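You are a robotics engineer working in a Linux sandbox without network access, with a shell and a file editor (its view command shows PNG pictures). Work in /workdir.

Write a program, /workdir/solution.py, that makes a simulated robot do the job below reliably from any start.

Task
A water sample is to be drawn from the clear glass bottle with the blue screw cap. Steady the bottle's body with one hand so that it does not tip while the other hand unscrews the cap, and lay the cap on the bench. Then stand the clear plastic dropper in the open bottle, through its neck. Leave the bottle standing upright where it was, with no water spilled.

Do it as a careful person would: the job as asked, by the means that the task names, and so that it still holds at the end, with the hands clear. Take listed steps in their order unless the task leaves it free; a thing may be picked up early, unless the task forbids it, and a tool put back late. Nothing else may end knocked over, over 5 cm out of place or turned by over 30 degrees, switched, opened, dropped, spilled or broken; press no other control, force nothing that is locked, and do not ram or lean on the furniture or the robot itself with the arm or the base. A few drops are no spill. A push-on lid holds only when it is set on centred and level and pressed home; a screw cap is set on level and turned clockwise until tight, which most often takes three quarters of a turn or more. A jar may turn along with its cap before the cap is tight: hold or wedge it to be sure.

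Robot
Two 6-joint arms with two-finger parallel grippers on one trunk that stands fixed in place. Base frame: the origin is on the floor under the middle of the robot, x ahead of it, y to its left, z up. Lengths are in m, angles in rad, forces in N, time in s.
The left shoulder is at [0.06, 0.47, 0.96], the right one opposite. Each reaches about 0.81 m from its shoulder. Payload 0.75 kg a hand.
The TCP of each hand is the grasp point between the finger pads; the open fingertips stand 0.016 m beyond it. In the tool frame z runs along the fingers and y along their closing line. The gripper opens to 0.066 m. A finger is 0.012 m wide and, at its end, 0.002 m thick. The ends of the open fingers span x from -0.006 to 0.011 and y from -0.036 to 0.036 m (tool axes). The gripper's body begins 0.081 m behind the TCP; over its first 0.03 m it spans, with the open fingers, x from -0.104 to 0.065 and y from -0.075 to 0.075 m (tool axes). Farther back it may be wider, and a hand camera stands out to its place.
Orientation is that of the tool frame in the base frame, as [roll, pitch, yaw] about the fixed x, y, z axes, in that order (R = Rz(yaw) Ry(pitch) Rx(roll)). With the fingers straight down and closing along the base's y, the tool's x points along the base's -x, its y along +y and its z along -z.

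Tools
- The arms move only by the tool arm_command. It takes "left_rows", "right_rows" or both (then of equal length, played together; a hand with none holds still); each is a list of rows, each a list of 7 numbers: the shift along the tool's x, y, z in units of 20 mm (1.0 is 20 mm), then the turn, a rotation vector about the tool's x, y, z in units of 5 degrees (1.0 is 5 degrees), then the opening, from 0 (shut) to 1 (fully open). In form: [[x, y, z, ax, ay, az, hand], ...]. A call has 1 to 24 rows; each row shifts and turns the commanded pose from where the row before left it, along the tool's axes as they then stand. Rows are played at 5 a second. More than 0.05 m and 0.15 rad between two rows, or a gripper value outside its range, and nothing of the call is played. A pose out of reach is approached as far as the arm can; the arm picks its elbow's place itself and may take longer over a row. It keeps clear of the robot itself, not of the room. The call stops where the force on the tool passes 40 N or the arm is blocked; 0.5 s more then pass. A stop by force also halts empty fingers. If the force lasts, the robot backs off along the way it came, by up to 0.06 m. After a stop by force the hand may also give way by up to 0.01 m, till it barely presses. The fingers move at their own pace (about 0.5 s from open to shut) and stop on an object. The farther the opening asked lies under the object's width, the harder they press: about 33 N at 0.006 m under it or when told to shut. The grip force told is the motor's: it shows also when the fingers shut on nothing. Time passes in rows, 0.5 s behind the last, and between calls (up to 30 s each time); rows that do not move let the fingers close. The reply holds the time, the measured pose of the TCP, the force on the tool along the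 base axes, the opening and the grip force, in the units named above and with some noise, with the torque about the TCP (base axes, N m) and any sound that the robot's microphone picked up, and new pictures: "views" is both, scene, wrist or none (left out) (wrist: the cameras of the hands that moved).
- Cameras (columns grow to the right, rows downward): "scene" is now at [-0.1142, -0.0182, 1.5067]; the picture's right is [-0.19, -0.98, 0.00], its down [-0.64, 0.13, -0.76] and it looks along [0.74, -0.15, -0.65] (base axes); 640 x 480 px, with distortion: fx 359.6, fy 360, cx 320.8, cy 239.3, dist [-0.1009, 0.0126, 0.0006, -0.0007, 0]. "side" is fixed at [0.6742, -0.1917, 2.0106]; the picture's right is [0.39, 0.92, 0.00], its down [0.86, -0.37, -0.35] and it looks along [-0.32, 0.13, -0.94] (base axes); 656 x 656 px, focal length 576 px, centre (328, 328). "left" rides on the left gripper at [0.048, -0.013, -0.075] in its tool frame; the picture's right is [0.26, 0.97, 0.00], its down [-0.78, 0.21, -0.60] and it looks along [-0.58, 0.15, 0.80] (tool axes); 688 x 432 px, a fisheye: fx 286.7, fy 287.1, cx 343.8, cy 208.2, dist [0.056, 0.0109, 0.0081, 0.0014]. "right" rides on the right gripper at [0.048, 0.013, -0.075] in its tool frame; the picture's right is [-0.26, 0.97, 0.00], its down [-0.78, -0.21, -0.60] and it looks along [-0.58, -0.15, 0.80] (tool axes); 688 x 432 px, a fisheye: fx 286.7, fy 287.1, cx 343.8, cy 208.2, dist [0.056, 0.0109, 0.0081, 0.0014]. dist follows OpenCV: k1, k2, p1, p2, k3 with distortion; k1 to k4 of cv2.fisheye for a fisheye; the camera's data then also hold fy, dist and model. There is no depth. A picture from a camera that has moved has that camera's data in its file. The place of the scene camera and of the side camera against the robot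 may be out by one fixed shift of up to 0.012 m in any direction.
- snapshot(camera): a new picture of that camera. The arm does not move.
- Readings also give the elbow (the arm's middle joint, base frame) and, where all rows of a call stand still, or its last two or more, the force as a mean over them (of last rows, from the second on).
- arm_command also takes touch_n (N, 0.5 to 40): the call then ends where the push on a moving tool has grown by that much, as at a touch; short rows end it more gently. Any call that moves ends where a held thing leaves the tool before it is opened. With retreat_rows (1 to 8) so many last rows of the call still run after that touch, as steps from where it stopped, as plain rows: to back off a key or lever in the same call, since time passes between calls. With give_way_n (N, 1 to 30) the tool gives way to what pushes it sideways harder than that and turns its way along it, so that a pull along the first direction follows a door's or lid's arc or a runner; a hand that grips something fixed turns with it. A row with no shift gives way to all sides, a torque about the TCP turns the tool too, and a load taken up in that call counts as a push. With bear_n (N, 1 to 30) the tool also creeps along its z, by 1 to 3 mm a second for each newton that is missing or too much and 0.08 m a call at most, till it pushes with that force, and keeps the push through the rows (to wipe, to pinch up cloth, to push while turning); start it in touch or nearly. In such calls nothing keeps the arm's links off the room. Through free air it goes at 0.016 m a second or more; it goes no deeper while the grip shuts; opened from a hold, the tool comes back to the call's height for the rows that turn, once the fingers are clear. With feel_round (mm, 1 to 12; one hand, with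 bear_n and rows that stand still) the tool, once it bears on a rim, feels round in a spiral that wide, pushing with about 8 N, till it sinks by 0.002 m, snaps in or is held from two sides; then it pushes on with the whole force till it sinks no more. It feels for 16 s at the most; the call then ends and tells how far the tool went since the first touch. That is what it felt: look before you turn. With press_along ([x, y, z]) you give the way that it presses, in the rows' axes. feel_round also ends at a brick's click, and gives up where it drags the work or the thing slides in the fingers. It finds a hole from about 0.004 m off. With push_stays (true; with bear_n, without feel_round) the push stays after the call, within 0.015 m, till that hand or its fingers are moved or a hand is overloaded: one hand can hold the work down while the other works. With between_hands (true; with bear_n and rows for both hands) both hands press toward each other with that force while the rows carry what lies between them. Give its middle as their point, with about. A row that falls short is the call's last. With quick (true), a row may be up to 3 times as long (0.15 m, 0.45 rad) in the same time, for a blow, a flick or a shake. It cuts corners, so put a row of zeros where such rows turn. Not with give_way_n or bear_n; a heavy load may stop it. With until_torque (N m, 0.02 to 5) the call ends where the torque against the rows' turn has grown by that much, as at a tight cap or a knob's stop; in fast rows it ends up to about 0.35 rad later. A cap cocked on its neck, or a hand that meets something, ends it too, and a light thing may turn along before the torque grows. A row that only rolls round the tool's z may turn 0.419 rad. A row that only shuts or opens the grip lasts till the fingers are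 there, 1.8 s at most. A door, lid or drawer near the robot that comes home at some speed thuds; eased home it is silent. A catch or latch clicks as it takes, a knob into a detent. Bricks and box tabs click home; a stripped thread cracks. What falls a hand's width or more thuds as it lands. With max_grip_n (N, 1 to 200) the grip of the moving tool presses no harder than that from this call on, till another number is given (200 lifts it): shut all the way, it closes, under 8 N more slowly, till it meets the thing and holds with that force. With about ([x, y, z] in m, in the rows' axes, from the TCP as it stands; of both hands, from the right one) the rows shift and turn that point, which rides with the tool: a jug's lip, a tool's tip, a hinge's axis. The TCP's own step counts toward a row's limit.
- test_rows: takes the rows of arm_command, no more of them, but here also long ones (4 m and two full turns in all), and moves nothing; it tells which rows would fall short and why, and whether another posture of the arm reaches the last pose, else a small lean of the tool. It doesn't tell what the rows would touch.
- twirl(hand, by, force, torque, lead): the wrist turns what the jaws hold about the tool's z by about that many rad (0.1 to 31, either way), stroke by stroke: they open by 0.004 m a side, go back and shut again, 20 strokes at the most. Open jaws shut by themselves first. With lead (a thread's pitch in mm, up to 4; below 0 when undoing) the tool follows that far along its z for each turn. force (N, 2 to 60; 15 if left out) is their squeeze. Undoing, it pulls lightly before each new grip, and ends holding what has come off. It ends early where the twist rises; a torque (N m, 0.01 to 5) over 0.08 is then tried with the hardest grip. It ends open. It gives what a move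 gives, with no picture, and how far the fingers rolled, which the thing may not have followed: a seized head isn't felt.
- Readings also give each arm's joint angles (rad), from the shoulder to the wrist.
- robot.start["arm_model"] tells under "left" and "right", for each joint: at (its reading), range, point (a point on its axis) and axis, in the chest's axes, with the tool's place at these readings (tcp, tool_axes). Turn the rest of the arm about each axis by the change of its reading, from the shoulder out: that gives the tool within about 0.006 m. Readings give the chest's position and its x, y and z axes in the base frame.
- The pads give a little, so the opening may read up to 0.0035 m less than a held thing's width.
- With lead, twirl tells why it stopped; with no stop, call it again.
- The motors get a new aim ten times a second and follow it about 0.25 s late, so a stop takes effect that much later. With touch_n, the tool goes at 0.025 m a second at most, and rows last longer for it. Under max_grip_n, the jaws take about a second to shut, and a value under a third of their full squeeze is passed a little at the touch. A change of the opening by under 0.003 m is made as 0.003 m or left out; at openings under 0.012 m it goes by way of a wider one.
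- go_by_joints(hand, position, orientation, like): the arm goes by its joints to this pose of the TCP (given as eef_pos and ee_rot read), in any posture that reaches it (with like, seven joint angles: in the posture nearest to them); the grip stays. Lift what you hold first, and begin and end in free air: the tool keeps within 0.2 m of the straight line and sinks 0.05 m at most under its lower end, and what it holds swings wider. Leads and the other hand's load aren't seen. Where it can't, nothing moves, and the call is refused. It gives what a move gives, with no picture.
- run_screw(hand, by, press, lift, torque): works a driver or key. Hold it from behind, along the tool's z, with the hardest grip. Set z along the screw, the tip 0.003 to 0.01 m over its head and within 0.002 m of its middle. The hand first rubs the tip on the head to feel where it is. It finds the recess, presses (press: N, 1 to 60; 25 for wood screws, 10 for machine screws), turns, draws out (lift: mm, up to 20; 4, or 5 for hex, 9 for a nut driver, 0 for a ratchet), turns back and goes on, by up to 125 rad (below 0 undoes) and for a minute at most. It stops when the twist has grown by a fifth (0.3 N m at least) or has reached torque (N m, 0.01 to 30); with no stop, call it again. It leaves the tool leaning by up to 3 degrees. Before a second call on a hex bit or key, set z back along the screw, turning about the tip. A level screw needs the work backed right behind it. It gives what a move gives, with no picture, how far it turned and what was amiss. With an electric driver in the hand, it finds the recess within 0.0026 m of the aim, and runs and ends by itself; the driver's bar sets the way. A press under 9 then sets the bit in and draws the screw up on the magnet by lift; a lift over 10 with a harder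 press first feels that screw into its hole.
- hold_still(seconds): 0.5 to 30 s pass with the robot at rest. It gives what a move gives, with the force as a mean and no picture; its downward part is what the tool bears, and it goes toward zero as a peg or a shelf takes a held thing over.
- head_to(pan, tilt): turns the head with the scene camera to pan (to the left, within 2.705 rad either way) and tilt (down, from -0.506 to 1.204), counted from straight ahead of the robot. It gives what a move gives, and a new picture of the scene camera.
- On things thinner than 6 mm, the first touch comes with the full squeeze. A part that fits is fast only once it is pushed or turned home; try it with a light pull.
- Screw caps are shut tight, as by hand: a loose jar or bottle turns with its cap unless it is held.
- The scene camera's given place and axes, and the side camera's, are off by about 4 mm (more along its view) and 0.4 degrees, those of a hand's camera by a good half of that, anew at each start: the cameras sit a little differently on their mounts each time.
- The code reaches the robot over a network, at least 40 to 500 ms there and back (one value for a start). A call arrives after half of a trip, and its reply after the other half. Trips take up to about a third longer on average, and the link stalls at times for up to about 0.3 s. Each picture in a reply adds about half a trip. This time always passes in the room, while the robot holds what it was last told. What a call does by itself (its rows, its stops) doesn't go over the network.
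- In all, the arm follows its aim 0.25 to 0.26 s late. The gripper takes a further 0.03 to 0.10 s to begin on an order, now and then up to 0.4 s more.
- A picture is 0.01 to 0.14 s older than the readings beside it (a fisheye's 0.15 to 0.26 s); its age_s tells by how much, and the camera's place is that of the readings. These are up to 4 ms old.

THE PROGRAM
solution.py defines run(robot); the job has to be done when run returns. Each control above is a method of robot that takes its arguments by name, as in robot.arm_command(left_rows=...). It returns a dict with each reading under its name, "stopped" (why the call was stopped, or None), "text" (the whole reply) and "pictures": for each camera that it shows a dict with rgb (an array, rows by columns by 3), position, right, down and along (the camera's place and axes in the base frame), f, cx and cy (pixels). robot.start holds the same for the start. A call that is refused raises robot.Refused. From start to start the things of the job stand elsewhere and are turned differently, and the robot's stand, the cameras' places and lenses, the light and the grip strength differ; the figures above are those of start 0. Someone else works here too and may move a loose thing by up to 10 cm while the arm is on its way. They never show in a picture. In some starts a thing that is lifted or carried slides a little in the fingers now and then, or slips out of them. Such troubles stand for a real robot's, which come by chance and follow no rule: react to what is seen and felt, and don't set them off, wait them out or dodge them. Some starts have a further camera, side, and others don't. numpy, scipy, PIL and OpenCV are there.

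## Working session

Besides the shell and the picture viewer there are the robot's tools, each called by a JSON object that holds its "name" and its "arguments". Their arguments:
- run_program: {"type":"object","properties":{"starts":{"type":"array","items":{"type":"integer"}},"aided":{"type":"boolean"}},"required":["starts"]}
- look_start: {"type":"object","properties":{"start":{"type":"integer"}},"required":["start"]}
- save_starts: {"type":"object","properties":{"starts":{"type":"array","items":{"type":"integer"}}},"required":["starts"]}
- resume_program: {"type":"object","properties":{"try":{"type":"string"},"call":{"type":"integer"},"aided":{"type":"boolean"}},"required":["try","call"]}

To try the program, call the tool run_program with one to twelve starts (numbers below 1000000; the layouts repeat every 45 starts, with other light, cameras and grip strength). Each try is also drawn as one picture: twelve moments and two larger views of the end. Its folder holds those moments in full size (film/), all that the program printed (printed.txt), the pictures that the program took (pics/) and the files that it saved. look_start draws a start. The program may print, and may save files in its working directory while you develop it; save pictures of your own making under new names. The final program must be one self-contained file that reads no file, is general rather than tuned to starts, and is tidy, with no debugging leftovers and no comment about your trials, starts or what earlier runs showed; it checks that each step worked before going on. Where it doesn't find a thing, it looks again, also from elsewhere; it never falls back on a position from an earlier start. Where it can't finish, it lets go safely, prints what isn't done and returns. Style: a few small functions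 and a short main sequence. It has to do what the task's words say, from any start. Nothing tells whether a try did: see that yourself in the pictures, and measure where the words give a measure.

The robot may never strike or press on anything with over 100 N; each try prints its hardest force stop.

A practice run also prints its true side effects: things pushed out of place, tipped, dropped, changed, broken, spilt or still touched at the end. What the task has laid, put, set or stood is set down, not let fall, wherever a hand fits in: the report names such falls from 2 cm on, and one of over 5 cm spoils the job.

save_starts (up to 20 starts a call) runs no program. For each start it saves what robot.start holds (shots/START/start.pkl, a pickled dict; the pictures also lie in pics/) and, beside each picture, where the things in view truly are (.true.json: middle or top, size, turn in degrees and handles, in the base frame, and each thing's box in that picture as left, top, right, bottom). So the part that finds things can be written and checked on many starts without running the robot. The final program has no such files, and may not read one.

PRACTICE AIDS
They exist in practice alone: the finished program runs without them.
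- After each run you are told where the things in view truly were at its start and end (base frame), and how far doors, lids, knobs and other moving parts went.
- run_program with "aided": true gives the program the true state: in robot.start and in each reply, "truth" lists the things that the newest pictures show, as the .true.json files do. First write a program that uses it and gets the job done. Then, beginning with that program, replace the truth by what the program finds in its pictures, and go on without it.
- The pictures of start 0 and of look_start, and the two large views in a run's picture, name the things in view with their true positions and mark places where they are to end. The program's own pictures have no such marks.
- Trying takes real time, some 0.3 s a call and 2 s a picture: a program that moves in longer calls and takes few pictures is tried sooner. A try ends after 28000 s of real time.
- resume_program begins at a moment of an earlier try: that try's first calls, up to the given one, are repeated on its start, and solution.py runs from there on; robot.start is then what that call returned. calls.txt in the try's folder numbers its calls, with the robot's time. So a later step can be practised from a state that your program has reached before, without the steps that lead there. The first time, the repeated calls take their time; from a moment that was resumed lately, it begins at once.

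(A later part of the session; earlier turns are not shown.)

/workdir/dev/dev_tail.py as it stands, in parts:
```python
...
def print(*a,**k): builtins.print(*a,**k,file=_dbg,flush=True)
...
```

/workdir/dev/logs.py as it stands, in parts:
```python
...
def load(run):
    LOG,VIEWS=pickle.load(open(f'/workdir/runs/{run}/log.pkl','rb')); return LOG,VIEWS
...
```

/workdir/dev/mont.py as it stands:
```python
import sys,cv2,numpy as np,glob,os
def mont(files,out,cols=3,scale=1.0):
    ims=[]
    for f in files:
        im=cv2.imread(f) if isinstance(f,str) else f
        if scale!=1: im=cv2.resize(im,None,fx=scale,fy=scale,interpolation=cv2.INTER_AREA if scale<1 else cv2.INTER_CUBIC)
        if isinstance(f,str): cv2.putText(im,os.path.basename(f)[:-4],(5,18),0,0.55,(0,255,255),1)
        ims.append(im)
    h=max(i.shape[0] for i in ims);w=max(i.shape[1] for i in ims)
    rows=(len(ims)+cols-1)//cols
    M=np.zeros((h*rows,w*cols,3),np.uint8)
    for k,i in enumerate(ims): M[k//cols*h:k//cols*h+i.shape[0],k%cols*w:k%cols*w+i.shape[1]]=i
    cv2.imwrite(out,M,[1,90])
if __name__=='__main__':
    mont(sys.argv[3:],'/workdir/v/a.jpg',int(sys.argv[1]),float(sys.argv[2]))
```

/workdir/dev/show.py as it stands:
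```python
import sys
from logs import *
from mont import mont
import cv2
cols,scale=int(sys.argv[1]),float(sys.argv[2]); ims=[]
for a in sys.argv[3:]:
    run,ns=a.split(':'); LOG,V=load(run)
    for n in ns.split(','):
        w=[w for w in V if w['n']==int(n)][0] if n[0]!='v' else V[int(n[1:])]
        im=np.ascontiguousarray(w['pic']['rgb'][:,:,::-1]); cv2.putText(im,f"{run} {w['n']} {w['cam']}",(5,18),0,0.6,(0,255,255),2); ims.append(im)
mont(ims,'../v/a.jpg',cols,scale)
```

```bash
cd /workdir; sed -n '/PLAN cap/,$p' runs/016_start26/dbg.txt | cut -c1-230
```

```text
PLAN cap [ 0.54 -0.27  0.91]
[83]      ~~ cap [0.437, -0.193, 1.057] -> [0.438, -0.193, 1.084] -19.0 2
[83] r mv [ 0.427 -0.188  1.096] err [ 0.2  0.4 -2.7] [-0.1  0.1 -0.1] w 0.0448 F [-17 -13 -12] b [  2 -19  -3  -5  -5   0] t 148.9
[84]      ~~ cap [0.438, -0.193, 1.084] -> [0.347, -0.262, 1.111] -7.0 1
[84] r mv [ 0.337 -0.256  1.123] err [-2.1 -0.8  4.1] [ 0.7 -0.6  0.1] w 0.0448 F [13  9  7] b [ 2 -3 -7 -7  1  1] t 151.6
[85] REACH ["left hand out of reach, approached as far as the arm can: row 1 (row 1: the arm can't take that pose from this posture; short by 0.0 m and 0.07 rad)"]
[86]   l grip 0.066 -> 0.0659
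[87] l mv [ 0.444 -0.193  1.014] err [  2.4   3.2 -20.1] [-1.9 -0.7 -0.2] w 0.0659 F [  9 -19  -6] b [-10 -44 -40 -15  25  15] t 156.2
[88] l mv [ 0.415 -0.147  1.029] err [ 0.8  0.5 -4.9] [ 0.5  0.5 -0. ] w 0.0659 F [ 14 -23  -3] b [-12 -48 -40 -15  18  15] t 158.9
[89] l mv [ 0.378 -0.093  1.131] err [-6.3  2.5  1. ] [-0.3 -0.1 -1.4] w 0.0659 F [-15  26 -14] b [-12 -16 -40   8  25 -13] t 161.6
[90] l travel [0.294 0.474 1.17 ]  w 0.0659 F [12  0  9] b [-15  -8 -12   2  15  -7] t 166.8
      dq [  7.  -9. -28.   6.  10.  -7.]
[91]      ~~ cap [0.346, -0.263, 1.111] -> [0.485, -0.298, 1.082] -22.0 1
[91] r mv [ 0.476 -0.295  1.094] err [ 0.9  2.  -6.2] [-0.3  0.7  0. ] w 0.0444 F [-19  -8 -12] b [ -1 -15 -10  -8   2  -2] t 169.5
[92]      ~~ cap [0.485, -0.298, 1.082] -> [0.55, -0.273, 0.957] -22.0 1
[93] r mv [ 0.539 -0.269  0.969] err [-0.8  0.5 -1.2] [-0.3 -0.   0. ] w 0.0444 F [25  9  4] b [ -3 -28   4  -6  -8  -2] t 173.4
[94]      ~~ cap [0.547, -0.273, 0.957] -> [0.549, -0.274, 0.931] -22.0 1
[94] r mv [ 0.54  -0.271  0.943] err [ 0.4 -1.   1.2] [ 0.1 -0.2  0. ] w 0.0444 F [4 2 5] b [ -1 -24   1  -7  -5   2] t 175.1
[95] r mv [ 0.539 -0.27   0.937] err [-0.5 -0.3 -0.9] [ 0.2  0.3 -0.1] w 0.0444 F [-1 -2  4] b [ -1 -24   1  -7  -5   2] t 176.2
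[96] r mv [ 0.54  -0.27   0.935] err [-0.  -0.2 -0.3] [ 0.2  0.1 -0.1] w 0.0444 F [4 1 6] b [ -1 -24   1  -7  -5   2] t 177.2
[97] r mv [ 0.54  -0.27   0.935] err [ 0.3 -0.2  1.9] [ 0.3 -0.  -0.1] w 0.0444 F [15  5 15] b [ -1 -24   1  -7  -5   2] t 178.3
[98] r mv [ 0.54  -0.27   0.935] err [ 0.5 -0.2  4.3] [ 0.3 -0.  -0.1] w 0.0444 F [13  4 16] b [ -1 -24   1  -7  -5   2] t 179.4
[100]   r grip 0.068 -> 0.0659
[101] r mv [ 0.54  -0.271  0.969] err [-0.2 -0.5 -0.7] [ 0.4 -0.1 -0.1] w 0.0659 F [-1  0 -8] b [  2 -19 -10 -12   5   4] t 183.8
[102] r mv [ 0.475 -0.298  1.104] err [-0.3 -1.   4. ] [ 0.  -0.2 -0.1] w 0.0659 F [-3  0 -9] b [  3 -17   1 -10  -4   4] t 186.9
[103]   r grip 0.066 -> 0.0659
[104] r travel [ 0.288 -0.476  1.162]  w 0.0659 F [12  1  6] b [ 14  -6   2 -12  -3  15] t 191.5
      dq [-10. -11.  -1.   2.  -2. -13.]
   locate 0.51 [ 0.447 -0.2    1.037]
[106] r travel [ 0.368 -0.26   1.165]  w 0.0659 F [-8 -6 -8] b [ 15 -13  -6 -15   1  12] t 195.1
      dq [-3.  7.  7.  3. -4.  3.]
   locate 0.75 [ 0.419 -0.18   1.039]
[107]   bottle [ 0.419 -0.18   1.039] mount [-0.573  2.842  0.436] shift 1.0 twist [-1.9  2.8  3.8] lab bottle [0.435, -0.186, 0.978] yaw -177.0 tilt 0;
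[109] r mv [ 0.345 -0.243  1.094] err [ 2.3  2.2 -5.5] [-0.5  0.7 -0.1] w 0.0659 F [-1  1  7] b [  6 -14   0  -9  -4   7] t 199.1
   locate 0.40 [ 0.426 -0.18   1.05 ]
[110]   bottle [ 0.426 -0.18   1.039] mount [-0.573  2.842  0.436] shift -9.5 twist [-3.4 -1.3  3.5] lab bottle [0.435, -0.186, 0.978] yaw -177.0 tilt 0;
[112] r mv [ 0.379 -0.217  1.026] err [-0.9  2.1 -0.4] [-0.1 -0.4  0.4] w 0.0659 F [-8 -8  2] b [ -3 -17  -3  -8   3   6] t 203.4
[114]   r grip 0.066 -> 0.0659
[115] r mv [ 0.422 -0.184  1.033] err [-0.  -0.9 -1.5] [-0.1  0.4  0. ] w 0.0659 F [-8 -8  0] b [  0 -16  -4  -1  -4  -2] t 207.7
[116]   r grip 0.000 -> 0.0355
[117]      ~~ lab bottle [0.435, -0.186, 0.978] -> [0.435, -0.187, 0.994] -177.0 0
[119] r mv [ 0.422 -0.185  1.054] err [-0.2 -1.2  3.9] [ 0.3 -0.2 -0.3] w 0.0355 F [12 10 -8] b [  3 -13  -3   5 -19  -5] t 213.6
[120]      ~~ lab bottle [0.436, -0.187, 0.999] -> [0.451, -0.181, 0.978] -176.0 0
[120] STOP arm_command stopped in row 8 (right hand): the held thing left the tool; the commanded pose is now the
Trouble: what the right hand held has slipped out.
[121]   r grip 0.066 -> 0.0659
[122] r mv [ 0.409 -0.204  1.046] err [-2.   1.4 11.9] [ 1.6 -2.   0.3] w 0.0659 F [10  8 -3] b [-3  1 -3 -1 12 -2] t 220.5
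[123] r mv [ 0.364 -0.245  1.124] err [ 0.6 -4.  -5.6] [-0.6  0.4 -0.8] w 0.0659 F [-8 -5 -9] b [  2   2 -17  13  12 -15] t 223.3
[124] r travel [ 0.301 -0.485  1.15 ]  w 0.0659 F [ -9   2 -12] b [ 15  -5  -5 -15   3  15] t 228.0
      dq [-18.   7. -11.  31.   9. -32.]
   locate 0.53 [ 0.462 -0.195  1.038]
[126] r travel [ 0.377 -0.249  1.17 ]  w 0.0659 F [-9 -7 -9] b [ 1 -6 -4 -1  3 -2] t 231.6
      dq [ 14.   0.  -1. -14.  -0.  17.]
   locate 0.73 [ 0.433 -0.177  1.032]
[127]   bottle [ 0.433 -0.177  1.039] mount [-0.573  2.842  0.436] shift -3.0 twist [-1.9  2.4  3.9] lab bottle [0.451, -0.181, 0.978] yaw -176.0 tilt 0;
[129] r mv [ 0.359 -0.24   1.095] err [ 2.8  1.  -5. ] [-0.3  0.4  0. ] w 0.0659 F [-7 -6 -7] b [ 6 -6 -7 -8 10  9] t 235.8
   locate 0.39 [ 0.444 -0.174  1.037]
[130]   bottle [ 0.444 -0.174  1.039] mount [ 0.729  2.741 -0.129] shift -0.5 twist [-3.2  0.7  2.6] lab bottle [0.451, -0.181, 0.978] yaw -176.0 tilt 0;
[132] r mv [ 0.396 -0.211  1.031] err [-0.5  0.6  4.7] [ 0.7 -0.7  0.7] w 0.0659 F [ 9  9 -4] b [  8  -5  -2  14  16 -10] t 240.2
[134]   r grip 0.066 -> 0.0659
[136] r mv [ 0.439 -0.177  1.031] err [-0.6  0.6 -2.7] [ 0.   0.4 -0.2] w 0.0659 F [-1  0  6] b [ -5  -5  -1 -11  -4   7] t 245.9
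[137]   r grip 0.000 -> 0.0352
[138]      ~~ lab bottle [0.45, -0.181, 0.978] -> [0.451, -0.182, 0.991] -177.0 1
[139] r mv [ 0.439 -0.177  1.051] err [-0.4 -0.3  0.1] [-0.4 -0.  -0.1] w 0.0348 F [  2   0 -16] b [ 2 -7 -6 -1 -8  5] t 250.3
[140]      ~~ lab bottle [0.451, -0.18, 0.995] -> [0.489, -0.166, 0.991] -179.0 2
[141] r mv [ 0.478 -0.164  1.053] err [0.1 0.4 1.3] [ 0.1 -0.2 -0.4] w 0.034 F [  4   1 -14] b [ -1 -17  -6  -7   1   6] t 254.0
[142]      ~~ lab bottle [0.489, -0.167, 0.995] -> [0.526, -0.156, 0.993] -180.0 3
[142] r mv [ 0.516 -0.152  1.05 ] err [ 0.  -1.2 -1.2] [ 0.  -0.1  0.2] w 0.034 F [-13  -7  -4] b [  4 -18 -11  10   9  -8] t 256.5
[143]      ~~ lab bottle [0.526, -0.156, 0.993] -> [0.563, -0.142, 0.993] 178.0 2
[143] r mv [ 0.554 -0.138  1.051] err [-0.2  0.1 -0.4] [-0.2  0.6 -0.3] w 0.034 F [-14  -9  -4] b [  1 -16  -8  -6  -8   4] t 258.7
[144]      ~~ lab bottle [0.563, -0.142, 0.993] -> [0.602, -0.128, 0.993] 178.0 2
[144] r mv [ 0.593 -0.125  1.051] err [ 0.1  0.2 -0.2] [0.2 0.  0.2] w 0.034 F [-16  -9  -3] b [  2 -17  -8   3  -5  -8] t 261.0
[145] r mv [ 0.594 -0.125  1.046] err [1.3 0.6 1.1] [-0.2 -0.2  0.1] w 0.034 F [2 0 4] b [  3 -19  -1   7  -8  -7] t 262.2
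[146] r mv [ 0.592 -0.126  1.04 ] err [-0.2 -0.6 -0.8] [-0.1  0.1 -0.1] w 0.034 F [3 1 3] b [  3 -19  -1   7  -8  -7] t 263.3
[147] r mv [ 0.593 -0.125  1.039] err [-0.1  0.2  0.2] [ 0.1  0.2 -0.1] w 0.034 F [3 0 4] b [  3 -19  -1   7  -8  -7] t 264.3
[148] r mv [ 0.591 -0.126  1.037] err [-1.6 -0.2  0.4] [ 0.1 -0.1  0.2] w 0.034 F [3 3 4] b [  3 -19  -1   7  -8  -7] t 265.4
[149] r mv [ 0.592 -0.126  1.037] err [-0.9 -1.   2.7] [ 0.2 -0.2 -0.2] w 0.034 F [-13  -6   2] b [  3 -19  -1   7  -8  -7] t 266.4
[150] r mv [ 0.592 -0.126  1.037] err [-0.8 -0.4  5.3] [ 0.2 -0.5 -0. ] w 0.034 F [-11  -6   2] b [  3 -19  -1   7  -8  -7] t 267.4
CARRIED [ 0.596 -0.123  1.039] lab bottle [0.602, -0.129, 0.979] yaw 178.0 tilt 2;
[152]   r grip 0.066 -> 0.0659
[153] r mv [ 0.543 -0.155  1.044] err [-2.4  0.   9.7] [ 1.1 -0.9 -0.3] w 0.0659 F [14  7 -3] b [ -3  -3  -6 -13   4   3] t 272.2
[154] r mv [ 0.495 -0.191  1.128] err [ 1.  -4.  -2.5] [-0.8 -0.3 -0.7] w 0.0659 F [-13  -6  -7] b [ -3   0 -17  15   9 -15] t 274.7
[155] r travel [ 0.299 -0.488  1.157]  w 0.0659 F [-4  2 -4] b [ 15   0 -19 -15   8  15] t 279.4
      dq [-27.  -0.   2.  31.   2. -33.]
   locate 0.43 [ 0.615 -0.141  1.038]
   dropper score 0.59
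[157]   dropper (array([ 0.42 , -0.014,  0.916]), 162) dropper [0.409, -0.001, 0.917] yaw 160.0 tilt 0;
PLAN fetch 0.19051370699072492 left (-0.055, 0.7, 0, 3.141592653589793)
[158] l travel [0.354 0.078 1.09 ]  w 0.0659 F [-12  16 -10] b [-15 -26 -13   4   8 -11] t 286.6
      dq [ 6. 18.  1. -2.  7.  5.]
   dropper score 0.72
[159]   dropper (array([0.404, 0.   , 0.916]), 159) dropper [0.409, -0.001, 0.917] yaw 160.0 tilt 0;
[160] l travel [0.406 0.038 1.094]  w 0.0659 F [ 3 -4  9] b [-15 -18 -26  12  23  -9] t 291.7
      dq [  4.  -8.  13.  -8. -15.  -2.]
[162] l mv [ 0.414 -0.003  0.967] err [ 0.9  0.5 -2.5] [ 0.2 -0.2 -0.3] w 0.0659 F [ 11 -22   1] b [ -9 -33 -10   7  16  -7] t 295.6
   dropper score 0.47
[163]   dropper (array([ 0.414, -0.002,  0.916]), 161) dropper [0.409, -0.001, 0.917] yaw 160.0 tilt 0;
[164]   l grip 0.036 -> 0.0359
[165] l mv [ 0.46  -0.017  0.937] err [-0.1  0.5  1.2] [0.2 0.3 0.3] w 0.0359 F [-13  21  -2] b [ -9 -34  -2  13   2 -11] t 300.0
[166] l mv [ 0.461 -0.017  0.931] err [ 1.   0.7 -1.1] [-0.1  0.1 -0. ] w 0.0359 F [ 4 -7  6] b [ -9 -34  -2  13   2 -11] t 301.2
[167] l mv [ 0.461 -0.018  0.93 ] err [0.6 0.3 0.5] [-0.2 -0.3  0.1] w 0.0359 F [ 4 -5  6] b [ -9 -34  -2  13   2 -11] t 302.3
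[168] l mv [ 0.46  -0.018  0.928] err [ 0.  -0.5  1.3] [-0.1 -0.2 -0. ] w 0.0363 F [-1  2  5] b [ -9 -34  -2  13   2 -11] t 303.3
[169] l mv [ 0.461 -0.019  0.928] err [ 0.5 -1.1  3.8] [-0.3 -0.4 -0.2] w 0.0363 F [ 2 -6  9] b [ -9 -34  -2  13   2 -11] t 304.4
[171]   l grip 0.000 -> 0.0118
[172]      ~~ dropper [0.409, 0.0, 0.918] -> [0.409, 0.002, 0.948] 159.0 1
[172] l mv [ 0.461 -0.017  0.958] err [ 0.8  0.6 -5.3] [ 0.3 -0.1 -0.1] w 0.0118 F [ -3   3 -10] b [ -9 -39 -11   5  13  -5] t 308.9
PICKED left (-0.055, 0.7, 0, 3.141592653589793) 0.0118
PLAN lay (array([ 0.414, -0.032,  0.916]), np.float64(2.0099800957108704))
[173]      ~~ dropper [0.409, 0.002, 0.948] -> [0.393, 0.013, 0.958] 111.0 2
[173] l mv [ 0.417 -0.042  0.97 ] err [-1.6 -0.4  0.5] [-0.2  0.  -0.7] w 0.0118 F [-8  9 -3] b [-10 -36 -15  15  13 -15] t 312.2
[174]      ~~ dropper [0.393, 0.013, 0.958] -> [0.41, -0.023, 0.926] 112.0 2
[175] l mv [ 0.435 -0.076  0.936] err [ 0.4 -0.1  0.1] [ 0.2  0.1 -0.1] w 0.0118 F [ 1 -2  4] b [ -7 -37   1   7  -3 -10] t 315.6
[176] l mv [ 0.435 -0.076  0.932] err [0.4 0.4 0.1] [0.3 0.1 0.2] w 0.0118 F [ 5 -8  6] b [ -7 -37   1   7  -3 -10] t 316.6
[177] l mv [ 0.435 -0.076  0.931] err [0.7 0.  1.4] [-0.2  0.   0.1] w 0.0118 F [ 6 -8  7] b [ -7 -37   1   7  -3 -10] t 317.7
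[178] l mv [ 0.436 -0.077  0.93 ] err [ 1.3 -0.9  3.5] [-0.5 -0.1  0.2] w 0.0118 F [ 3 -1  8] b [ -7 -37   1   7  -3 -10] t 318.8
[180]   l grip 0.036 -> 0.0355
[181] l mv [ 0.419 -0.04   0.968] err [ 0.2  1.4 -2. ] [-0.2  0.   0.2] w 0.0355 F [ 15 -20  -1] b [ -9 -33 -12  12   9 -13] t 323.3
[182] l mv [ 0.395 -0.018  1.094] err [0.  0.7 0.4] [-0.   0.3  0.2] w 0.0355 F [ -1   2 -10] b [-10 -32 -12  13   6  -9] t 326.2
[183]   l grip 0.066 -> 0.0659
[184] l travel [0.293 0.478 1.166]  w 0.0659 F [10  0  8] b [-15  -8 -10   0  10 -13] t 332.4
      dq [  9. -25.  -2.  13.  -4.   5.]
   dropper score 0.55
[185]   dropper (array([ 0.418, -0.036,  0.916]), 114) dropper [0.411, -0.023, 0.917] yaw 113.0 tilt 0;
[186] r travel [ 0.352 -0.104  1.103]  w 0.0659 F [-10 -13  -8] b [-11  -8   4   9  -6 -12] t 339.2
      dq [ 26.   8. -23. -24.  14.  27.]
   dropper score 0.71
[187]   dropper (array([ 0.4  , -0.018,  0.916]), 114) dropper [0.411, -0.023, 0.917] yaw 113.0 tilt 0;
[188] r travel [ 0.379 -0.125  1.093]  w 0.0659 F [-16 -14 -12] b [-5 -7 -9  7  8  5] t 345.2
      dq [ -6.  -2.  13.   2. -14. -17.]
[189] r mv [ 0.428 -0.083  0.985] err [-0.6 -1.1  0.1] [ 0.   0.3 -0.1] w 0.0659 F [-17 -15  -6] b [ -3  -3 -15   3   7   5] t 348.0
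   dropper score 0.69
[190]   dropper (array([ 0.4  , -0.024,  0.916]), 113) dropper [0.411, -0.023, 0.917] yaw 113.0 tilt 0;
[191]   r grip 0.036 -> 0.0359
[193] r mv [ 0.424 -0.08   0.939] err [ 0.6 -1.3  0.7] [ 0.  -0.1 -0.2] w 0.0359 F [-2 -1 -8] b [ -5   1 -25  10  18  -5] t 353.4
[194] r mv [ 0.424 -0.078  0.934] err [1.1 0.9 0.6] [0.2 0.1 0.3] w 0.0359 F [4 2 6] b [ -5   1 -25  10  18  -5] t 354.6
[195] r mv [ 0.424 -0.076  0.936] err [0.7 2.8 4.2] [ 0.3 -0.2  0.1] w 0.0359 F [11  9  2] b [ -5   1 -25  10  18  -5] t 355.9
[197]   r grip 0.000 -> 0.0
[198] r mv [ 0.422 -0.078  0.966] err [-0.9  0.5  0.6] [0.3 0.2 0.2] w 0.0 F [ 1  1 -7] b [ -5   4 -28   4  20   0] t 359.8
Trouble: the dropper is not in the hand.
[199] r mv [ 0.376 -0.131  1.099] err [ 0.3 -1.1  3.6] [-0.2 -0.1  0.2] w 0.0 F [ 0  0 -8] b [ -4   0 -10   6   3   1] t 362.9
[200]   r grip 0.066 -> 0.0659
[201] r travel [ 0.289 -0.476  1.162]  w 0.0659 F [11  1  7] b [ 15  22 -13 -15   7  15] t 368.8
      dq [-29. -21.   3.  24.  -4. -23.]
   locate 0.43 [ 0.617 -0.141  1.037]
   dropper score 0.53
[203]   dropper (array([ 0.418, -0.036,  0.916]), 114) dropper [0.411, -0.023, 0.917] yaw 113.0 tilt 0;
[204] r travel [ 0.355 -0.106  1.087]  w 0.0659 F [ -9 -13  -8] b [ -4   3 -26   9  13  -8] t 376.4
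      dq [ 19.  19.  12. -24.  -6.  23.]
   dropper score 0.51
[205]   dropper (array([ 0.398, -0.024,  0.916]), 114) dropper [0.411, -0.023, 0.917] yaw 113.0 tilt 0;
[206] r travel [ 0.377 -0.129  1.096]  w 0.0659 F [-16 -14 -12] b [ -2 -10  -4   7   2  -2] t 382.5
      dq [ -2.  13. -21.   2.  11.  -6.]
[207] r mv [ 0.426 -0.087  0.984] err [ 0.   0.9 -1.3] [-0.3 -0.1 -0.2] w 0.0659 F [-16 -15  -4] b [ -5 -15   1  13  -1  -9] t 385.4
   dropper score 0.69
[208]   dropper (array([ 0.4  , -0.02 ,  0.916]), 113) dropper [0.411, -0.023, 0.917] yaw 113.0 tilt 0;
[209]   r grip 0.036 -> 0.0359
[211] r mv [ 0.424 -0.074  0.937] err [ 0.4  1.2 -0.6] [ 0.2 -0.3 -0.1] w 0.0359 F [18 16  3] b [  0 -16   2   7   6  -2] t 390.8
[212] r mv [ 0.424 -0.075  0.934] err [ 0.9 -0.1  0.3] [ 0. -0.  0.] w 0.0359 F [4 3 6] b [  0 -16   2   7   6  -2] t 392.0
[213] r mv [ 0.424 -0.075  0.931] err [ 1.  -0.3  0.1] [ 0. -0.  0.] w 0.0359 F [4 3 6] b [  0 -16   2   7   6  -2] t 393.1
[214] r mv [ 0.424 -0.075  0.931] err [ 0.5 -0.   2. ] [ 0. -0.  0.] w 0.0359 F [4 3 6] b [  0 -16   2   7   6  -2] t 394.1
[215] r mv [ 0.424 -0.075  0.927] err [0.4 0.1 0.2] [-0.   0.1  0.2] w 0.0359 F [-1 -2  4] b [  0 -16   2   7   6  -2] t 395.2
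[216] r mv [ 0.423 -0.075  0.927] err [-0.1 -0.1  2.8] [ 0.2 -0.2  0. ] w 0.0363 F [18 17  2] b [  0 -16   2   7   6  -2] t 396.5
[217] r mv [ 0.423 -0.075  0.926] err [-0.  -0.1  4.9] [ 0.2 -0.2 -0. ] w 0.0363 F [ 3 -1 10] b [  0 -16   2   7   6  -2] t 397.7
[219]   r grip 0.000 -> 0.0118
[220]      ~~ dropper [0.411, -0.024, 0.917] -> [0.41, -0.024, 0.951] 113.0 3
[220] r mv [ 0.422 -0.076  0.966] err [-1.  -0.7  0. ] [-0.3  0.1 -0.1] w 0.0118 F [-1  0 -9] b [ -1 -16   1   9   1  -6] t 402.2
PICKED right (-0.058, 0.17, 0, 0) 0.0118
[221]      ~~ dropper [0.41, -0.024, 0.951] -> [0.36, -0.077, 1.082] 114.0 3
[221] r mv [ 0.372 -0.128  1.097] err [-3.6 -1.5  0.8] [ 0.2 -0.5  0.3] w 0.0118 F [ 0  0 -8] b [ -6   7 -31  13  19  -2] t 405.2
[222]      ~~ dropper [0.36, -0.077, 1.082] -> [0.49, -0.113, 1.318] 4.0 58
[223]      ~~ dropper [0.49, -0.113, 1.318] -> [0.648, -0.142, 1.172] 27.0 98
[223] r travel [ 0.614 -0.147  1.227]  w 0.0115 F [-3 -1  3] b [  0 -12  -7  -6   2   8] t 415.6
      dq [ -5.  19. -24.  20.  18. -10.]
[224]      ~~ dropper [0.648, -0.142, 1.172] -> [0.675, -0.17, 1.174] 24.0 98
[224] r mv [ 0.642 -0.175  1.229] err [-0.4 -0.9  1.3] [ 0.1 -0.  -0.1] w 0.0115 F [-22  -5 -10] b [  0  -8 -10  -7   3   6] t 417.3
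      SEAT1 swing 16 yaw 1.5 score 33
   locate 0.11 [ 0.607 -0.149  1.038]
[226] r mv [ 0.658 -0.187  1.227] err [ 1.1  0.2 -0.8] [-0.1  0.1 -0.1] w 0.0115 F [-23  -4 -10] b [  0 -13  -3   2   3  -2] t 420.1
      SEAT1 swing 18 yaw 1.5 score 35
   locate 0.10 [ 0.606 -0.182  1.037]
[228]      ~~ dropper [0.682, -0.175, 1.169] -> [0.659, -0.158, 1.168] 47.0 97
[229] r mv [ 0.635 -0.168  1.229] err [0.7 0.2 1.4] [0.5 0.  0.1] w 0.0115 F [-14  -6  -5] b [  4 -15   1  -5  -1   5] t 424.6
      SEAT1 swing 26 yaw -1.5 score 22
   locate 0.64 [ 0.594 -0.121  1.037]
[231]      ~~ dropper [0.659, -0.155, 1.171] -> [0.609, -0.116, 1.169] 49.0 97
[232] r mv [ 0.59  -0.13   1.228] err [ 1.4 -1.4  0.4] [ 0.2  0.3 -0. ] w 0.0118 F [-18  -4  -6] b [  2 -10  -4  -4   2   3] t 429.4
      SEAT1 swing 33 yaw -3.5 score 36
   locate 0.45 [ 0.593 -0.12   1.033]
[234]      ~~ dropper [0.613, -0.118, 1.169] -> [0.651, -0.146, 1.167] 48.0 97
[234] r mv [ 0.628 -0.158  1.227] err [-0.5  0.3 -0.4] [-0.2 -0.1 -0.1] w 0.0118 F [-20  -6  -9] b [ 0 -7 -9  0  6  4] t 432.8
      SEAT1 swing 19 yaw -1.0 score 29
   locate 0.85 [ 0.593 -0.122  1.038]
      SEAT lean 0.17 pivot 5 yaw 0.0 aside 2
[236]      ~~ dropper [0.651, -0.146, 1.167] -> [0.607, -0.119, 1.145] 64.0 92
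[237] r mv [ 0.585 -0.129  1.206] err [-1.  -0.6 -0. ] [ 0.  -0.1 -0.2] w 0.0118 F [21  7  6] b [  2 -11  -3  -3   4   5] t 438.7
[239]      ~~ lab bottle [0.604, -0.127, 0.978] -> [0.618, -0.108, 0.983] 176.0 19
[239]      ~~ dropper [0.604, -0.121, 1.144] -> [0.617, -0.106, 1.079] 54.0 108
[239] r mv [ 0.588 -0.129  1.134] err [ 1.6 -0.   0.5] [-0.  -0.1  0.3] w 0.0118 F [2 0 5] b [  5 -17   9   1  -6   3] t 442.7
   locate 0.10 [ 0.59  -0.13   1.039]
   GUARD False
      TIP [ 13.  21. -41.] BULB [-11. -11.  83.] dropper [0.617, -0.106, 1.079] yaw 54.0 tilt 108; lab bottle [0.618, -0.108, 0.983] yaw 176.0 tilt 19;
[241]      ~~ lab bottle [0.618, -0.108, 0.983] -> [0.604, -0.127, 0.978] 178.0 0
[241]      ~~ dropper [0.617, -0.106, 1.079] -> [0.608, -0.114, 1.165] 55.0 101
[241] r mv [ 0.583 -0.128  1.229] err [-3.3  0.6  0.6] [0.2 0.1 0.4] w 0.0118 F [-19  -7 -10] b [  4  -9  -3 -12  -8  13] t 446.3
[242]      ~~ dropper [0.608, -0.114, 1.165] -> [0.649, -0.137, 1.165] 51.0 106
[243] r mv [ 0.621 -0.154  1.228] err [ 1.  -0.   0.2] [ 0.  -0.3  0. ] w 0.0118 F [-20  -7  -8] b [ 4 -9 -4  0 -1 11] t 449.0
      SEAT1 swing 33 yaw 0.0 score 15
   locate 0.85 [ 0.593 -0.122  1.039]
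[245]      ~~ dropper [0.65, -0.136, 1.167] -> [0.665, -0.144, 1.169] 55.0 107
[246] r mv [ 0.636 -0.166  1.226] err [ 0.3 -0.9 -1.5] [ 0.3 -0.1 -0.1] w 0.0118 F [26  8  9] b [  2  -9 -14 -15   5  15] t 453.3
      SEAT1 swing 32 yaw -1.5 score 16
   locate 0.57 [ 0.594 -0.121  1.038]
[248]      ~~ dropper [0.666, -0.146, 1.169] -> [0.643, -0.128, 1.172] 52.0 107
[249] r mv [ 0.611 -0.146  1.228] err [-1.   0.5  0.5] [ 0.1 -0.1  0.2] w 0.0118 F [20  8  5] b [  3 -11  -7 -11   3  15] t 457.7
      SEAT1 swing 32 yaw -1.0 score 18
   locate 0.84 [ 0.594 -0.121  1.038]
      SEAT lean 0.17 pivot 18 yaw 0.0 aside 1
[251]      ~~ dropper [0.64, -0.126, 1.17] -> [0.602, -0.126, 1.142] -135.0 88
[252] r mv [ 0.588 -0.127  1.209] err [0.  0.2 0.6] [-0.2 -0.2  0. ] w 0.0115 F [24 10 13] b [  4 -14   9  11  -7  -4] t 463.5
[254]      ~~ dropper [0.601, -0.124, 1.141] -> [0.605, -0.121, 1.07] -127.0 89
[255] r mv [ 0.589 -0.128  1.135] err [ 0.8 -0.3 -0.5] [ 0.3  0.1 -0.1] w 0.0115 F [-18  -7  -7] b [  3 -12   1  -8  -2  10] t 468.5
   locate 0.40 [ 0.593 -0.121  1.036]
   PALE 0 0.007
   PALE 3.141592653589793 0.001
   GUARD True
      TIP [  1.   4. -52.] BULB [ 3.  6. 77.] dropper [0.606, -0.122, 1.071] yaw -135.0 tilt 89; lab bottle [0.604, -0.127, 0.978] yaw 178.0 tilt 0;
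[257]      ~~ dropper [0.606, -0.122, 1.071] -> [0.606, -0.121, 1.0] -105.0 89
[257] r mv [ 0.588 -0.127  1.064] err [ 0.1  1.  -0.7] [-0.4  0.1 -0.1] w 0.0115 F [ 3 -1  6] b [  0 -15   6  15  -2 -11] t 472.6
[258]      ~~ dropper [0.606, -0.121, 1.0] -> [0.602, -0.129, 0.992] 63.0 96
[258]   r grip 0.040 -> 0.0396
[259] r mv [ 0.571 -0.15   1.123] err [-1.2 -0.7  5.2] [ 0.4 -0.8 -0.2] w 0.0396 F [ 9  5 -3] b [ 0 -3 -1  5  8  0] t 476.7
[260] r mv [ 0.555 -0.172  1.209] err [-0.9 -1.5 -2.7] [-0.3  0.3  0.3] w 0.0396 F [ 0  1 -8] b [  3  -1 -11   0   3   9] t 478.9
[262] r travel [ 0.304 -0.478  1.157]  w 0.0396 F [1 1 6] b [ 14   0 -12 -12   9   6] t 487.4
      dq [-10.  -0.   2.  11.  -6.   4.]
   locate 0.38 [ 0.62  -0.141  1.036]
```

```bash
cd /workdir/dev; cat logs.py; cat > t50.py <<'E'
import sys
from logs import *
import numpy as np
np.set_printoptions(precision=1,suppress=True,linewidth=200)
run,a,b=sys.argv[1],int(sys.argv[2]),int(sys.argv[3])
LOG,V=load(run); T={}
for n,(tool,k,r) in enumerate(LOG,1):
    for t in r.get('truth',[]) or []: T[t['name']]=t
    if a<=n<=b:
        d=T['dropper']; bo=T['lab bottle']
        y,t=np.radians([d['yaw'],d['tilt']]); ax=np.array([np.cos(y)*abs(np.cos(t)),np.sin(y)*abs(np.cos(t)),-np.sin(t)])
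        tip=np.array(d['centre'])+0.0775*ax; m=np.array([*bo['centre'][:2],1.046])
        print(n,tool,len(k.get('right_rows',k.get('left_rows',[]))),'tip',(tip-m)*1e3,'bulb',(tip-0.135*ax-m)*1e3,d['yaw'],d['tilt'],bo['centre'],bo.get('tilt'),r.get('right_eef_pos'),r.get('right_contact_force'))
E
python3 t50.py 016_start25 148 165; python3 t50.py 016_start26 234 257; python3 show.py 2 1 016_start25:158,161 016_start26:235,238
```

```text
import pickle,glob,re,numpy as np
def load(run):
    LOG,VIEWS=pickle.load(open(f'/workdir/runs/{run}/log.pkl','rb')); return LOG,VIEWS
def view(w,View):
    v=View(w['pic'])
    if 'origin' in w: v.origin,v.axes=w['origin'].copy(),w['axes'].copy()
    return v
148 arm_command 24 tip [-32.3  18.8 114.6] bulb [-30.   12.2 249.4] 109.0 87 [0.48, -0.1, 0.978] 0 [0.4421, -0.1165, 1.2906] [0.0, 2.7, 8.6]
149 arm_command 6 tip [21.9  9.3 50.5] bulb [ 22.1   7.  185.5] 95.0 91 [0.48, -0.1, 0.978] 0 [0.487, -0.0998, 1.2344] [-2.4, -2.1, 4.6]
150 arm_command 5 tip [ 36.  -32.   49.5] bulb [ 36.  -32.  184.5] 108.0 90 [0.48, -0.1, 0.978] 0 [0.501, -0.1389, 1.2333] [15.1, 16.9, 11.3]
151 arm_command 3 tip [ 40.  -31.   47.5] bulb [ 40.  -31.  182.5] 97.0 90 [0.48, -0.1, 0.978] 0 [0.5049, -0.138, 1.2311] [-7.7, -6.7, -3.9]
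152 snapshot 0 tip [ 40.  -31.   47.5] bulb [ 40.  -31.  182.5] 97.0 90 [0.48, -0.1, 0.978] 0 None None
153 arm_command 4 tip [ 32.  -51.   47.5] bulb [ 32.  -51.  182.5] 158.0 90 [0.48, -0.1, 0.978] 0 [0.4967, -0.156, 1.2306] [14.0, 14.3, 10.5]
154 arm_command 2 tip [ 29.6 -52.9  44.5] bulb [ 32.  -53.1 179.5] 177.0 89 [0.48, -0.1, 0.978] 0 [0.496, -0.1582, 1.2281] [13.8, 15.5, 12.4]
155 snapshot 0 tip [ 29.6 -52.9  44.5] bulb [ 32.  -53.1 179.5] 177.0 89 [0.48, -0.1, 0.978] 0 None None
156 arm_command 5 tip [ 20.6 -24.1  42.5] bulb [ 23.  -23.9 177.5] -177.0 89 [0.48, -0.1, 0.978] 0 [0.4874, -0.1294, 1.227] [-10.5, -14.2, -12.9]
157 arm_command 3 tip [ 19.7 -22.6  44.5] bulb [ 22.  -23.3 179.5] 163.0 89 [0.48, -0.1, 0.978] 0 [0.4863, -0.1283, 1.2289] [15.7, 15.0, 12.1]
158 snapshot 0 tip [ 19.7 -22.5  45.5] bulb [ 21.9 -23.4 180.5] 158.0 89 [0.48, -0.1, 0.978] 0 None None
159 arm_command 9 tip [ 3.5  7.1 24.5] bulb [  7.8   5.2 159.5] 156.0 88 [0.48, -0.1, 0.978] 0 [0.4727, -0.1001, 1.2094] [1.3, 2.0, 7.5]
160 arm_command 3 tip [ 5.8  7.7 23.5] bulb [  7.9   6.5 158.5] 151.0 89 [0.48, -0.1, 0.978] 0 [0.4731, -0.0989, 1.2084] [-6.9, -10.1, -5.1]
161 snapshot 0 tip [ 5.8  7.7 23.5] bulb [  7.9   6.5 158.5] 151.0 89 [0.48, -0.1, 0.978] 0 None None
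162 arm_command 15 tip [ 7.   4.7 -0.5] bulb [  7.   -0.  134.5] 89.0 92 [0.48, -0.1, 0.978] 0 [0.4713, -0.1069, 1.1824] [7.5, 10.8, 25.9]
163 arm_command 11 tip [ 62.4  24.7 -27.9] bulb [-46.3 -14.9  41.6] 20.0 149 [0.537, -0.076, 0.978] 49 [0.4765, -0.095, 1.0886] [1.5, -0.4, 5.4]
164 snapshot 0 tip [ 62.4  24.7 -27.9] bulb [-46.3 -14.9  41.6] 20.0 149 [0.537, -0.076, 0.978] 49 None None
165 arm_command 17 tip [ 43.1  -7.7 127.2] bulb [-70.3 -53.5 184.3] 22.0 155 [0.559, -0.04, 0.945] 90 [0.4736, -0.0994, 1.2281] [-11.7, -15.8, -13.5]
234 arm_command 5 tip [ 53.3 -12.   44.1] bulb [ 42.3 -24.2 178.1] 48.0 97 [0.604, -0.127, 0.978] 0 [0.6333, -0.1614, 1.2307] [-20.4, -6.3, -8.8]
235 snapshot 0 tip [ 53.3 -12.   44.1] bulb [ 42.3 -24.2 178.1] 48.0 97 [0.604, -0.127, 0.978] 0 None None
236 arm_command 12 tip [ 4.2 10.4 21.5] bulb [  2.1   6.2 156.5] 64.0 92 [0.604, -0.127, 0.978] 0 [0.5934, -0.1306, 1.2107] [20.5, 7.5, 5.6]
237 arm_command 2 tip [ 1.4  8.3 20.5] bulb [ -1.1   4.3 155.5] 58.0 92 [0.604, -0.127, 0.978] 0 [0.5906, -0.1323, 1.21] [20.6, 7.2, 6.3]
238 snapshot 0 tip [ 1.4  8.3 20.5] bulb [ -1.1   4.3 155.5] 58.0 92 [0.604, -0.127, 0.978] 0 None None
239 arm_command 14 tip [ 13.1  21.4 -40.7] bulb [-11.4 -12.4  87.7] 54.0 108 [0.618, -0.108, 0.983] 19 [0.594, -0.1321, 1.138] [1.8, 0.5, 5.1]
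240 snapshot 0 tip [ 13.1  21.4 -40.7] bulb [-11.4 -12.4  87.7] 54.0 108 [0.618, -0.108, 0.983] 19 None None
241 arm_command 12 tip [12.5 25.1 42.9] bulb [ -2.3   4.  175.4] 55.0 101 [0.604, -0.127, 0.978] 0 [0.5886, -0.1321, 1.2297] [-18.9, -6.8, -9.6]
242 arm_command 5 tip [58.4  6.6 44.5] bulb [ 35.  -22.3 174.3] 51.0 106 [0.604, -0.127, 0.978] 0 [0.6266, -0.1602, 1.2271] [-20.7, -4.8, -8.1]
243 arm_command 2 tip [59.2  7.8 46.5] bulb [ 36.2 -21.5 176.3] 52.0 106 [0.604, -0.127, 0.978] 0 [0.6271, -0.1588, 1.2284] [-19.5, -6.7, -8.3]
244 snapshot 0 tip [59.2  7.8 46.5] bulb [ 36.2 -21.5 176.3] 52.0 106 [0.604, -0.127, 0.978] 0 None None
245 arm_command 3 tip [74.   1.6 48.9] bulb [ 51.4 -30.8 178. ] 55.0 107 [0.604, -0.127, 0.978] 0 [0.6424, -0.1683, 1.2301] [-21.0, -3.8, -8.3]
246 arm_command 3 tip [75.6 -0.9 48.9] bulb [ 51.9 -32.4 178. ] 53.0 107 [0.604, -0.127, 0.978] 0 [0.6424, -0.1705, 1.2299] [25.8, 8.0, 9.0]
247 snapshot 0 tip [75.6 -0.9 48.9] bulb [ 51.9 -32.4 178. ] 53.0 107 [0.604, -0.127, 0.978] 0 None None
248 arm_command 4 tip [53.  16.9 51.9] bulb [ 28.6 -14.2 181. ] 52.0 107 [0.604, -0.127, 0.978] 0 [0.6193, -0.1512, 1.2327] [22.9, 6.9, 6.2]
249 arm_command 2 tip [49.3 19.3 49.9] bulb [ 26.1 -12.6 179. ] 54.0 107 [0.604, -0.127, 0.978] 0 [0.6176, -0.1501, 1.2311] [19.6, 7.9, 4.8]
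250 snapshot 0 tip [49.3 19.3 49.9] bulb [ 26.1 -12.6 179. ] 54.0 107 [0.604, -0.127, 0.978] 0 None None
251 arm_command 11 tip [-3.9 -0.9 18.5] bulb [ -0.6   2.4 153.5] -135.0 88 [0.604, -0.127, 0.978] 0 [0.5924, -0.1309, 1.2131] [-21.1, -10.3, -14.0]
252 arm_command 3 tip [-4.7  0.9 17.5] bulb [ -1.8   4.6 152.5] -128.0 88 [0.604, -0.127, 0.978] 0 [0.5915, -0.1285, 1.2118] [23.9, 9.9, 12.6]
253 snapshot 0 tip [-4.7  0.9 17.5] bulb [ -1.8   4.6 152.5] -128.0 88 [0.604, -0.127, 0.978] 0 None None
254 arm_command 13 tip [  0.2   4.9 -53.5] bulb [ 1.6  6.8 81.5] -127.0 89 [0.604, -0.127, 0.978] 0 [0.5937, -0.1287, 1.1399] [20.0, 8.5, 4.6]
255 arm_command 3 tip [  1.    4.1 -52.5] bulb [ 2.7  5.7 82.5] -136.0 89 [0.604, -0.127, 0.978] 0 [0.5957, -0.1298, 1.1407] [-17.9, -6.9, -7.0]
256 snapshot 0 tip [  1.    4.  -52.5] bulb [ 2.7  5.7 82.5] -135.0 89 [0.604, -0.127, 0.978] 0 None None
257 arm_command 14 tip [   1.6    4.7 -123.5] bulb [ 2.3  7.  11.5] -105.0 89 [0.604, -0.127, 0.978] 0 [0.595, -0.1292, 1.0683] [2.7, -1.2, 6.2]
```

View /workdir/v/a.jpg

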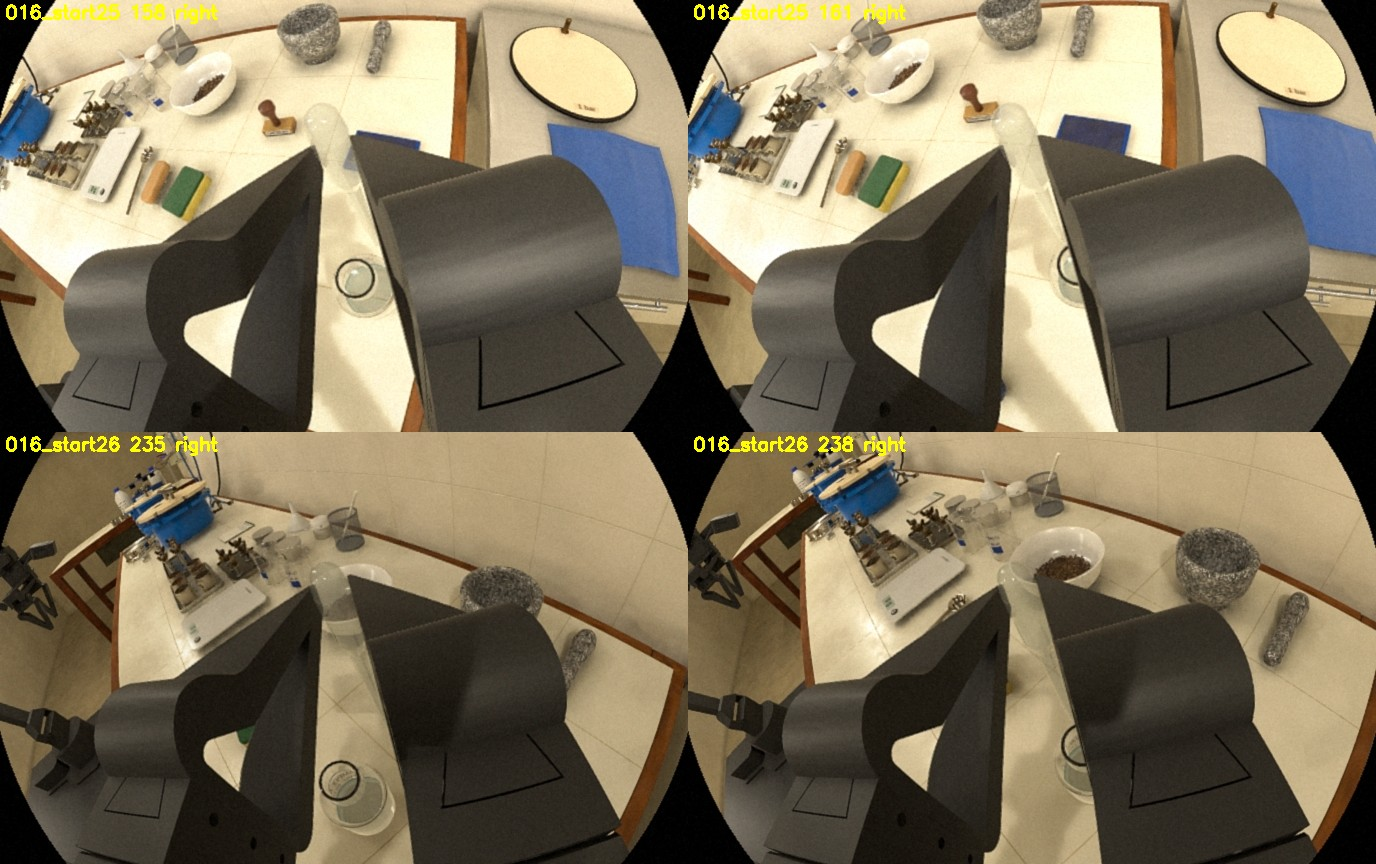

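```bash
cd /workdir/dev; cat > t51.py <<'E'
import sys,glob,re
from logs import *
import numpy as np
from scipy.spatial.transform import Rotation
np.set_printoptions(precision=1,suppress=True,linewidth=200,sign=' ')
rows=[]
for path in sorted(glob.glob('/workdir/runs/01[3-9]_*')+glob.glob('/workdir/runs/0[2-9]?_*')):
    run=path.split('/')[-1]
    if len(sys.argv)>1 and run<sys.argv[1]: continue
    try: txt=open(path+'/dbg.txt').read(); LOG,V=load(run)
    except Exception: continue
    for m in re.finditer(r'SEAT lean (\S+) pivot (\S+) yaw (\S+) aside (\S+)\n(?:.*~~.*\n)*\[(\d+)\] (\w) mv',txt):
        lean,piv,yaw,aside,n,a=m.groups(); n=int(n); name={'l':'left','r':'right'}[a]; T={}
        for tool,k,r in LOG[:n]:
            for t in r.get('truth',[]) or []: T[t['name']]=t
        if 'dropper' not in T: continue
        d=T['dropper']; bo=T['lab bottle']; r=LOG[n-1][2]
        y,t=np.radians([d['yaw'],d['tilt']]); ax=np.array([np.cos(y)*abs(np.cos(t)),np.sin(y)*abs(np.cos(t)),-np.sin(t)])
        tip=np.array(d['centre'])+0.0775*ax; mo=np.array([*bo['centre'][:2],1.046])
        R=Rotation.from_euler('xyz',r[name+'_ee_rot']).as_matrix(); f=R[:,2]*[1,1,0]; f/=np.linalg.norm(f); s=np.cross([0,0,1],f)*(1 if a=='r' else -1); B=np.array([f,s,[0,0,1]])
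        print(run[4:].ljust(8),run[:3],a,lean,'piv',piv.rjust(3),'yaw',yaw.rjust(4),'as',aside.rjust(2),'tip',B@(tip-mo)*1e3,'bulb',B@(tip-0.135*ax-mo)*1e3,'hang',(B@ax)[:2]*135,'az %.0f'%np.degrees(np.arctan2(f[1],f[0])),'w',r[name+'_width'])
        rows.append(np.r_[B@(tip-mo)*1e3,B@(tip-0.135*ax-mo)*1e3,(B@ax)[:2]*135])
rows=np.array(rows); print(rows.mean(0),rows.std(0))
E
python3 t51.py
```

```text
start0   015 r 0.35 piv   3 yaw  0.0 as  2 tip [12.8 -2.1 17.5] bulb [ 17.5  -1.7 152.5] hang [-4.7 -0.4] az 57 w 0.0117
start0   015 r 0.35 piv   6 yaw -0.5 as -1 tip [-10.5   2.3  40.1] bulb [   5.9    1.2  174.1] hang [-16.4   1.2] az 57 w 0.0115
start10  015 r 0.17 piv   8 yaw  0.0 as -1 tip [ 2.2 -1.1 18.6] bulb [  9.2  -1.1 153.4] hang [-7.1  0.1] az 28 w 0.0116
start17  015 r 0.35 piv   1 yaw -1.0 as  1 tip [ 3.9 -9.6 22.5] bulb [  8.4  -8.3 157.5] hang [-4.5 -1.2] az 54 w 0.0118
start18  015 l 0.00 piv   3 yaw  0.5 as  0 tip [  0.7 -17.5  18.7] bulb [  9.4 -14.  153.4] hang [-8.7 -3.6] az -56 w 0.0112
start18  015 l 0.00 piv   3 yaw  0.0 as  0 tip [-8.2  0.6 34.9] bulb [   5.7    3.4  169.2] hang [-13.8  -2.8] az -58 w 0.0116
start19  015 r 0.52 piv   4 yaw -2.0 as  0 tip [ 3.7 -5.5 15.7] bulb [ 13.   -3.6 150.4] hang [-9.2 -1.9] az 20 w 0.0114
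start21  015 r 0.00 piv   1 yaw  0.0 as  1 tip [11.8 -0.9 12.6] bulb [  4.8  -0.3 147.4] hang [ 7.  -0.7] az 54 w 0.0116
start23  015 r 0.17 piv   5 yaw  0.0 as  0 tip [  3.6 -19.1   4.7] bulb [ 13.  -19.3 139.4] hang [-9.4  0.2] az 73 w 0.0096
start23  015 r 0.17 piv   3 yaw  3.0 as  2 tip [ 19.5   7.3   8.8] bulb [   8.3    4.   143.3] hang [ 11.3   3.3] az 76 w 0.0096
start23  015 r 0.17 piv   4 yaw  0.5 as  0 tip [  4.  -21.2  15.7] bulb [ 13.4 -21.2 150.4] hang [-9.4 -0.1] az 73 w 0.0118
start23  015 r 0.17 piv  15 yaw  0.0 as  1 tip [-10.3  -3.1  14.3] bulb [   7.7    2.3  147.9] hang [-18.   -5.4] az 75 w 0.0118
start5   015 r 0.17 piv   3 yaw  0.0 as  0 tip [ 8.1 -0.1 19.6] bulb [ 15.2  -0.7 154.4] hang [-7.   0.6] az 12 w 0.0115
start11  016 r 0.17 piv   2 yaw -0.5 as  1 tip [-4.   0.4 17.6] bulb [  3.   -0.3 152.4] hang [-7.   0.7] az 55 w 0.0118
start2   016 r 0.35 piv  11 yaw  0.0 as  2 tip [-2.2  5.4 21.7] bulb [   7.1    6.3  156.4] hang [-9.4 -0.9] az 54 w 0.0116
start20  016 l 0.35 piv   8 yaw  0.5 as -1 tip [-6.1  0.8 18.8] bulb [   5.2    4.3  153.3] hang [-11.2  -3.5] az -53 w 0.0117
start22  016 l 0.17 piv   0 yaw -0.5 as  0 tip [-3.5  2.9 26.6] bulb [   3.6    2.7  161.4] hang [-7.1  0.3] az -57 w 0.0116
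start23  016 r 0.17 piv   4 yaw  0.5 as -1 tip [  6.6   4.9  20.6] bulb [  3.5  -1.4 155.4] hang [ 3.1  6.3] az 75 w 0.0118
start24  016 r 0.00 piv   9 yaw  0.0 as  1 tip [  3.8   1.4  13.5] bulb [   3.8    1.4  148.5] hang [-0.  0.] az 70 w 0.0117
start25  016 r 0.52 piv   1 yaw  1.0 as  2 tip [  8.2   5.1  23.5] bulb [   9.7    3.3  158.5] hang [-1.5  1.8] az 21 w 0.0118
start26  016 r 0.17 piv   5 yaw  0.0 as  2 tip [  7.4   4.1  20.5] bulb [   2.7    3.5  155.5] hang [ 4.7  0.6] az 51 w 0.0118
start26  016 r 0.17 piv  18 yaw  0.0 as  1 tip [-2.2  4.2 17.5] bulb [   2.5    4.2  152.5] hang [-4.7  0. ] az 52 w 0.0115
start27  016 l 0.17 piv   2 yaw  0.0 as  0 tip [-5.4 -0.6 22.6] bulb [   1.5    0.8  157.4] hang [-6.9 -1.5] az -53 w 0.0115
start28  016 r 0.17 piv  -1 yaw -1.5 as  1 tip [  3.8   4.2  23.5] bulb [   0.9    0.6  158.5] hang [ 3.   3.7] az 45 w 0.0116
start29  016 r 0.70 piv   1 yaw  0.0 as  2 tip [  5.7   5.8  29.6] bulb [  10.9    1.1  164.4] hang [-5.3  4.7] az 58 w 0.0117
start30  016 l 0.17 piv   7 yaw  0.0 as  1 tip [-5.8 -1.6 29.6] bulb [  1.2  -1.2 164.4] hang [-7.1 -0.5] az -25 w 0.0115
[  1.8  -1.3  20.4   7.2  -1.3 155.1  -5.4   0. ] [ 7.3  7.5  7.4  4.5  6.8  7.4  6.8  2.5]
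```

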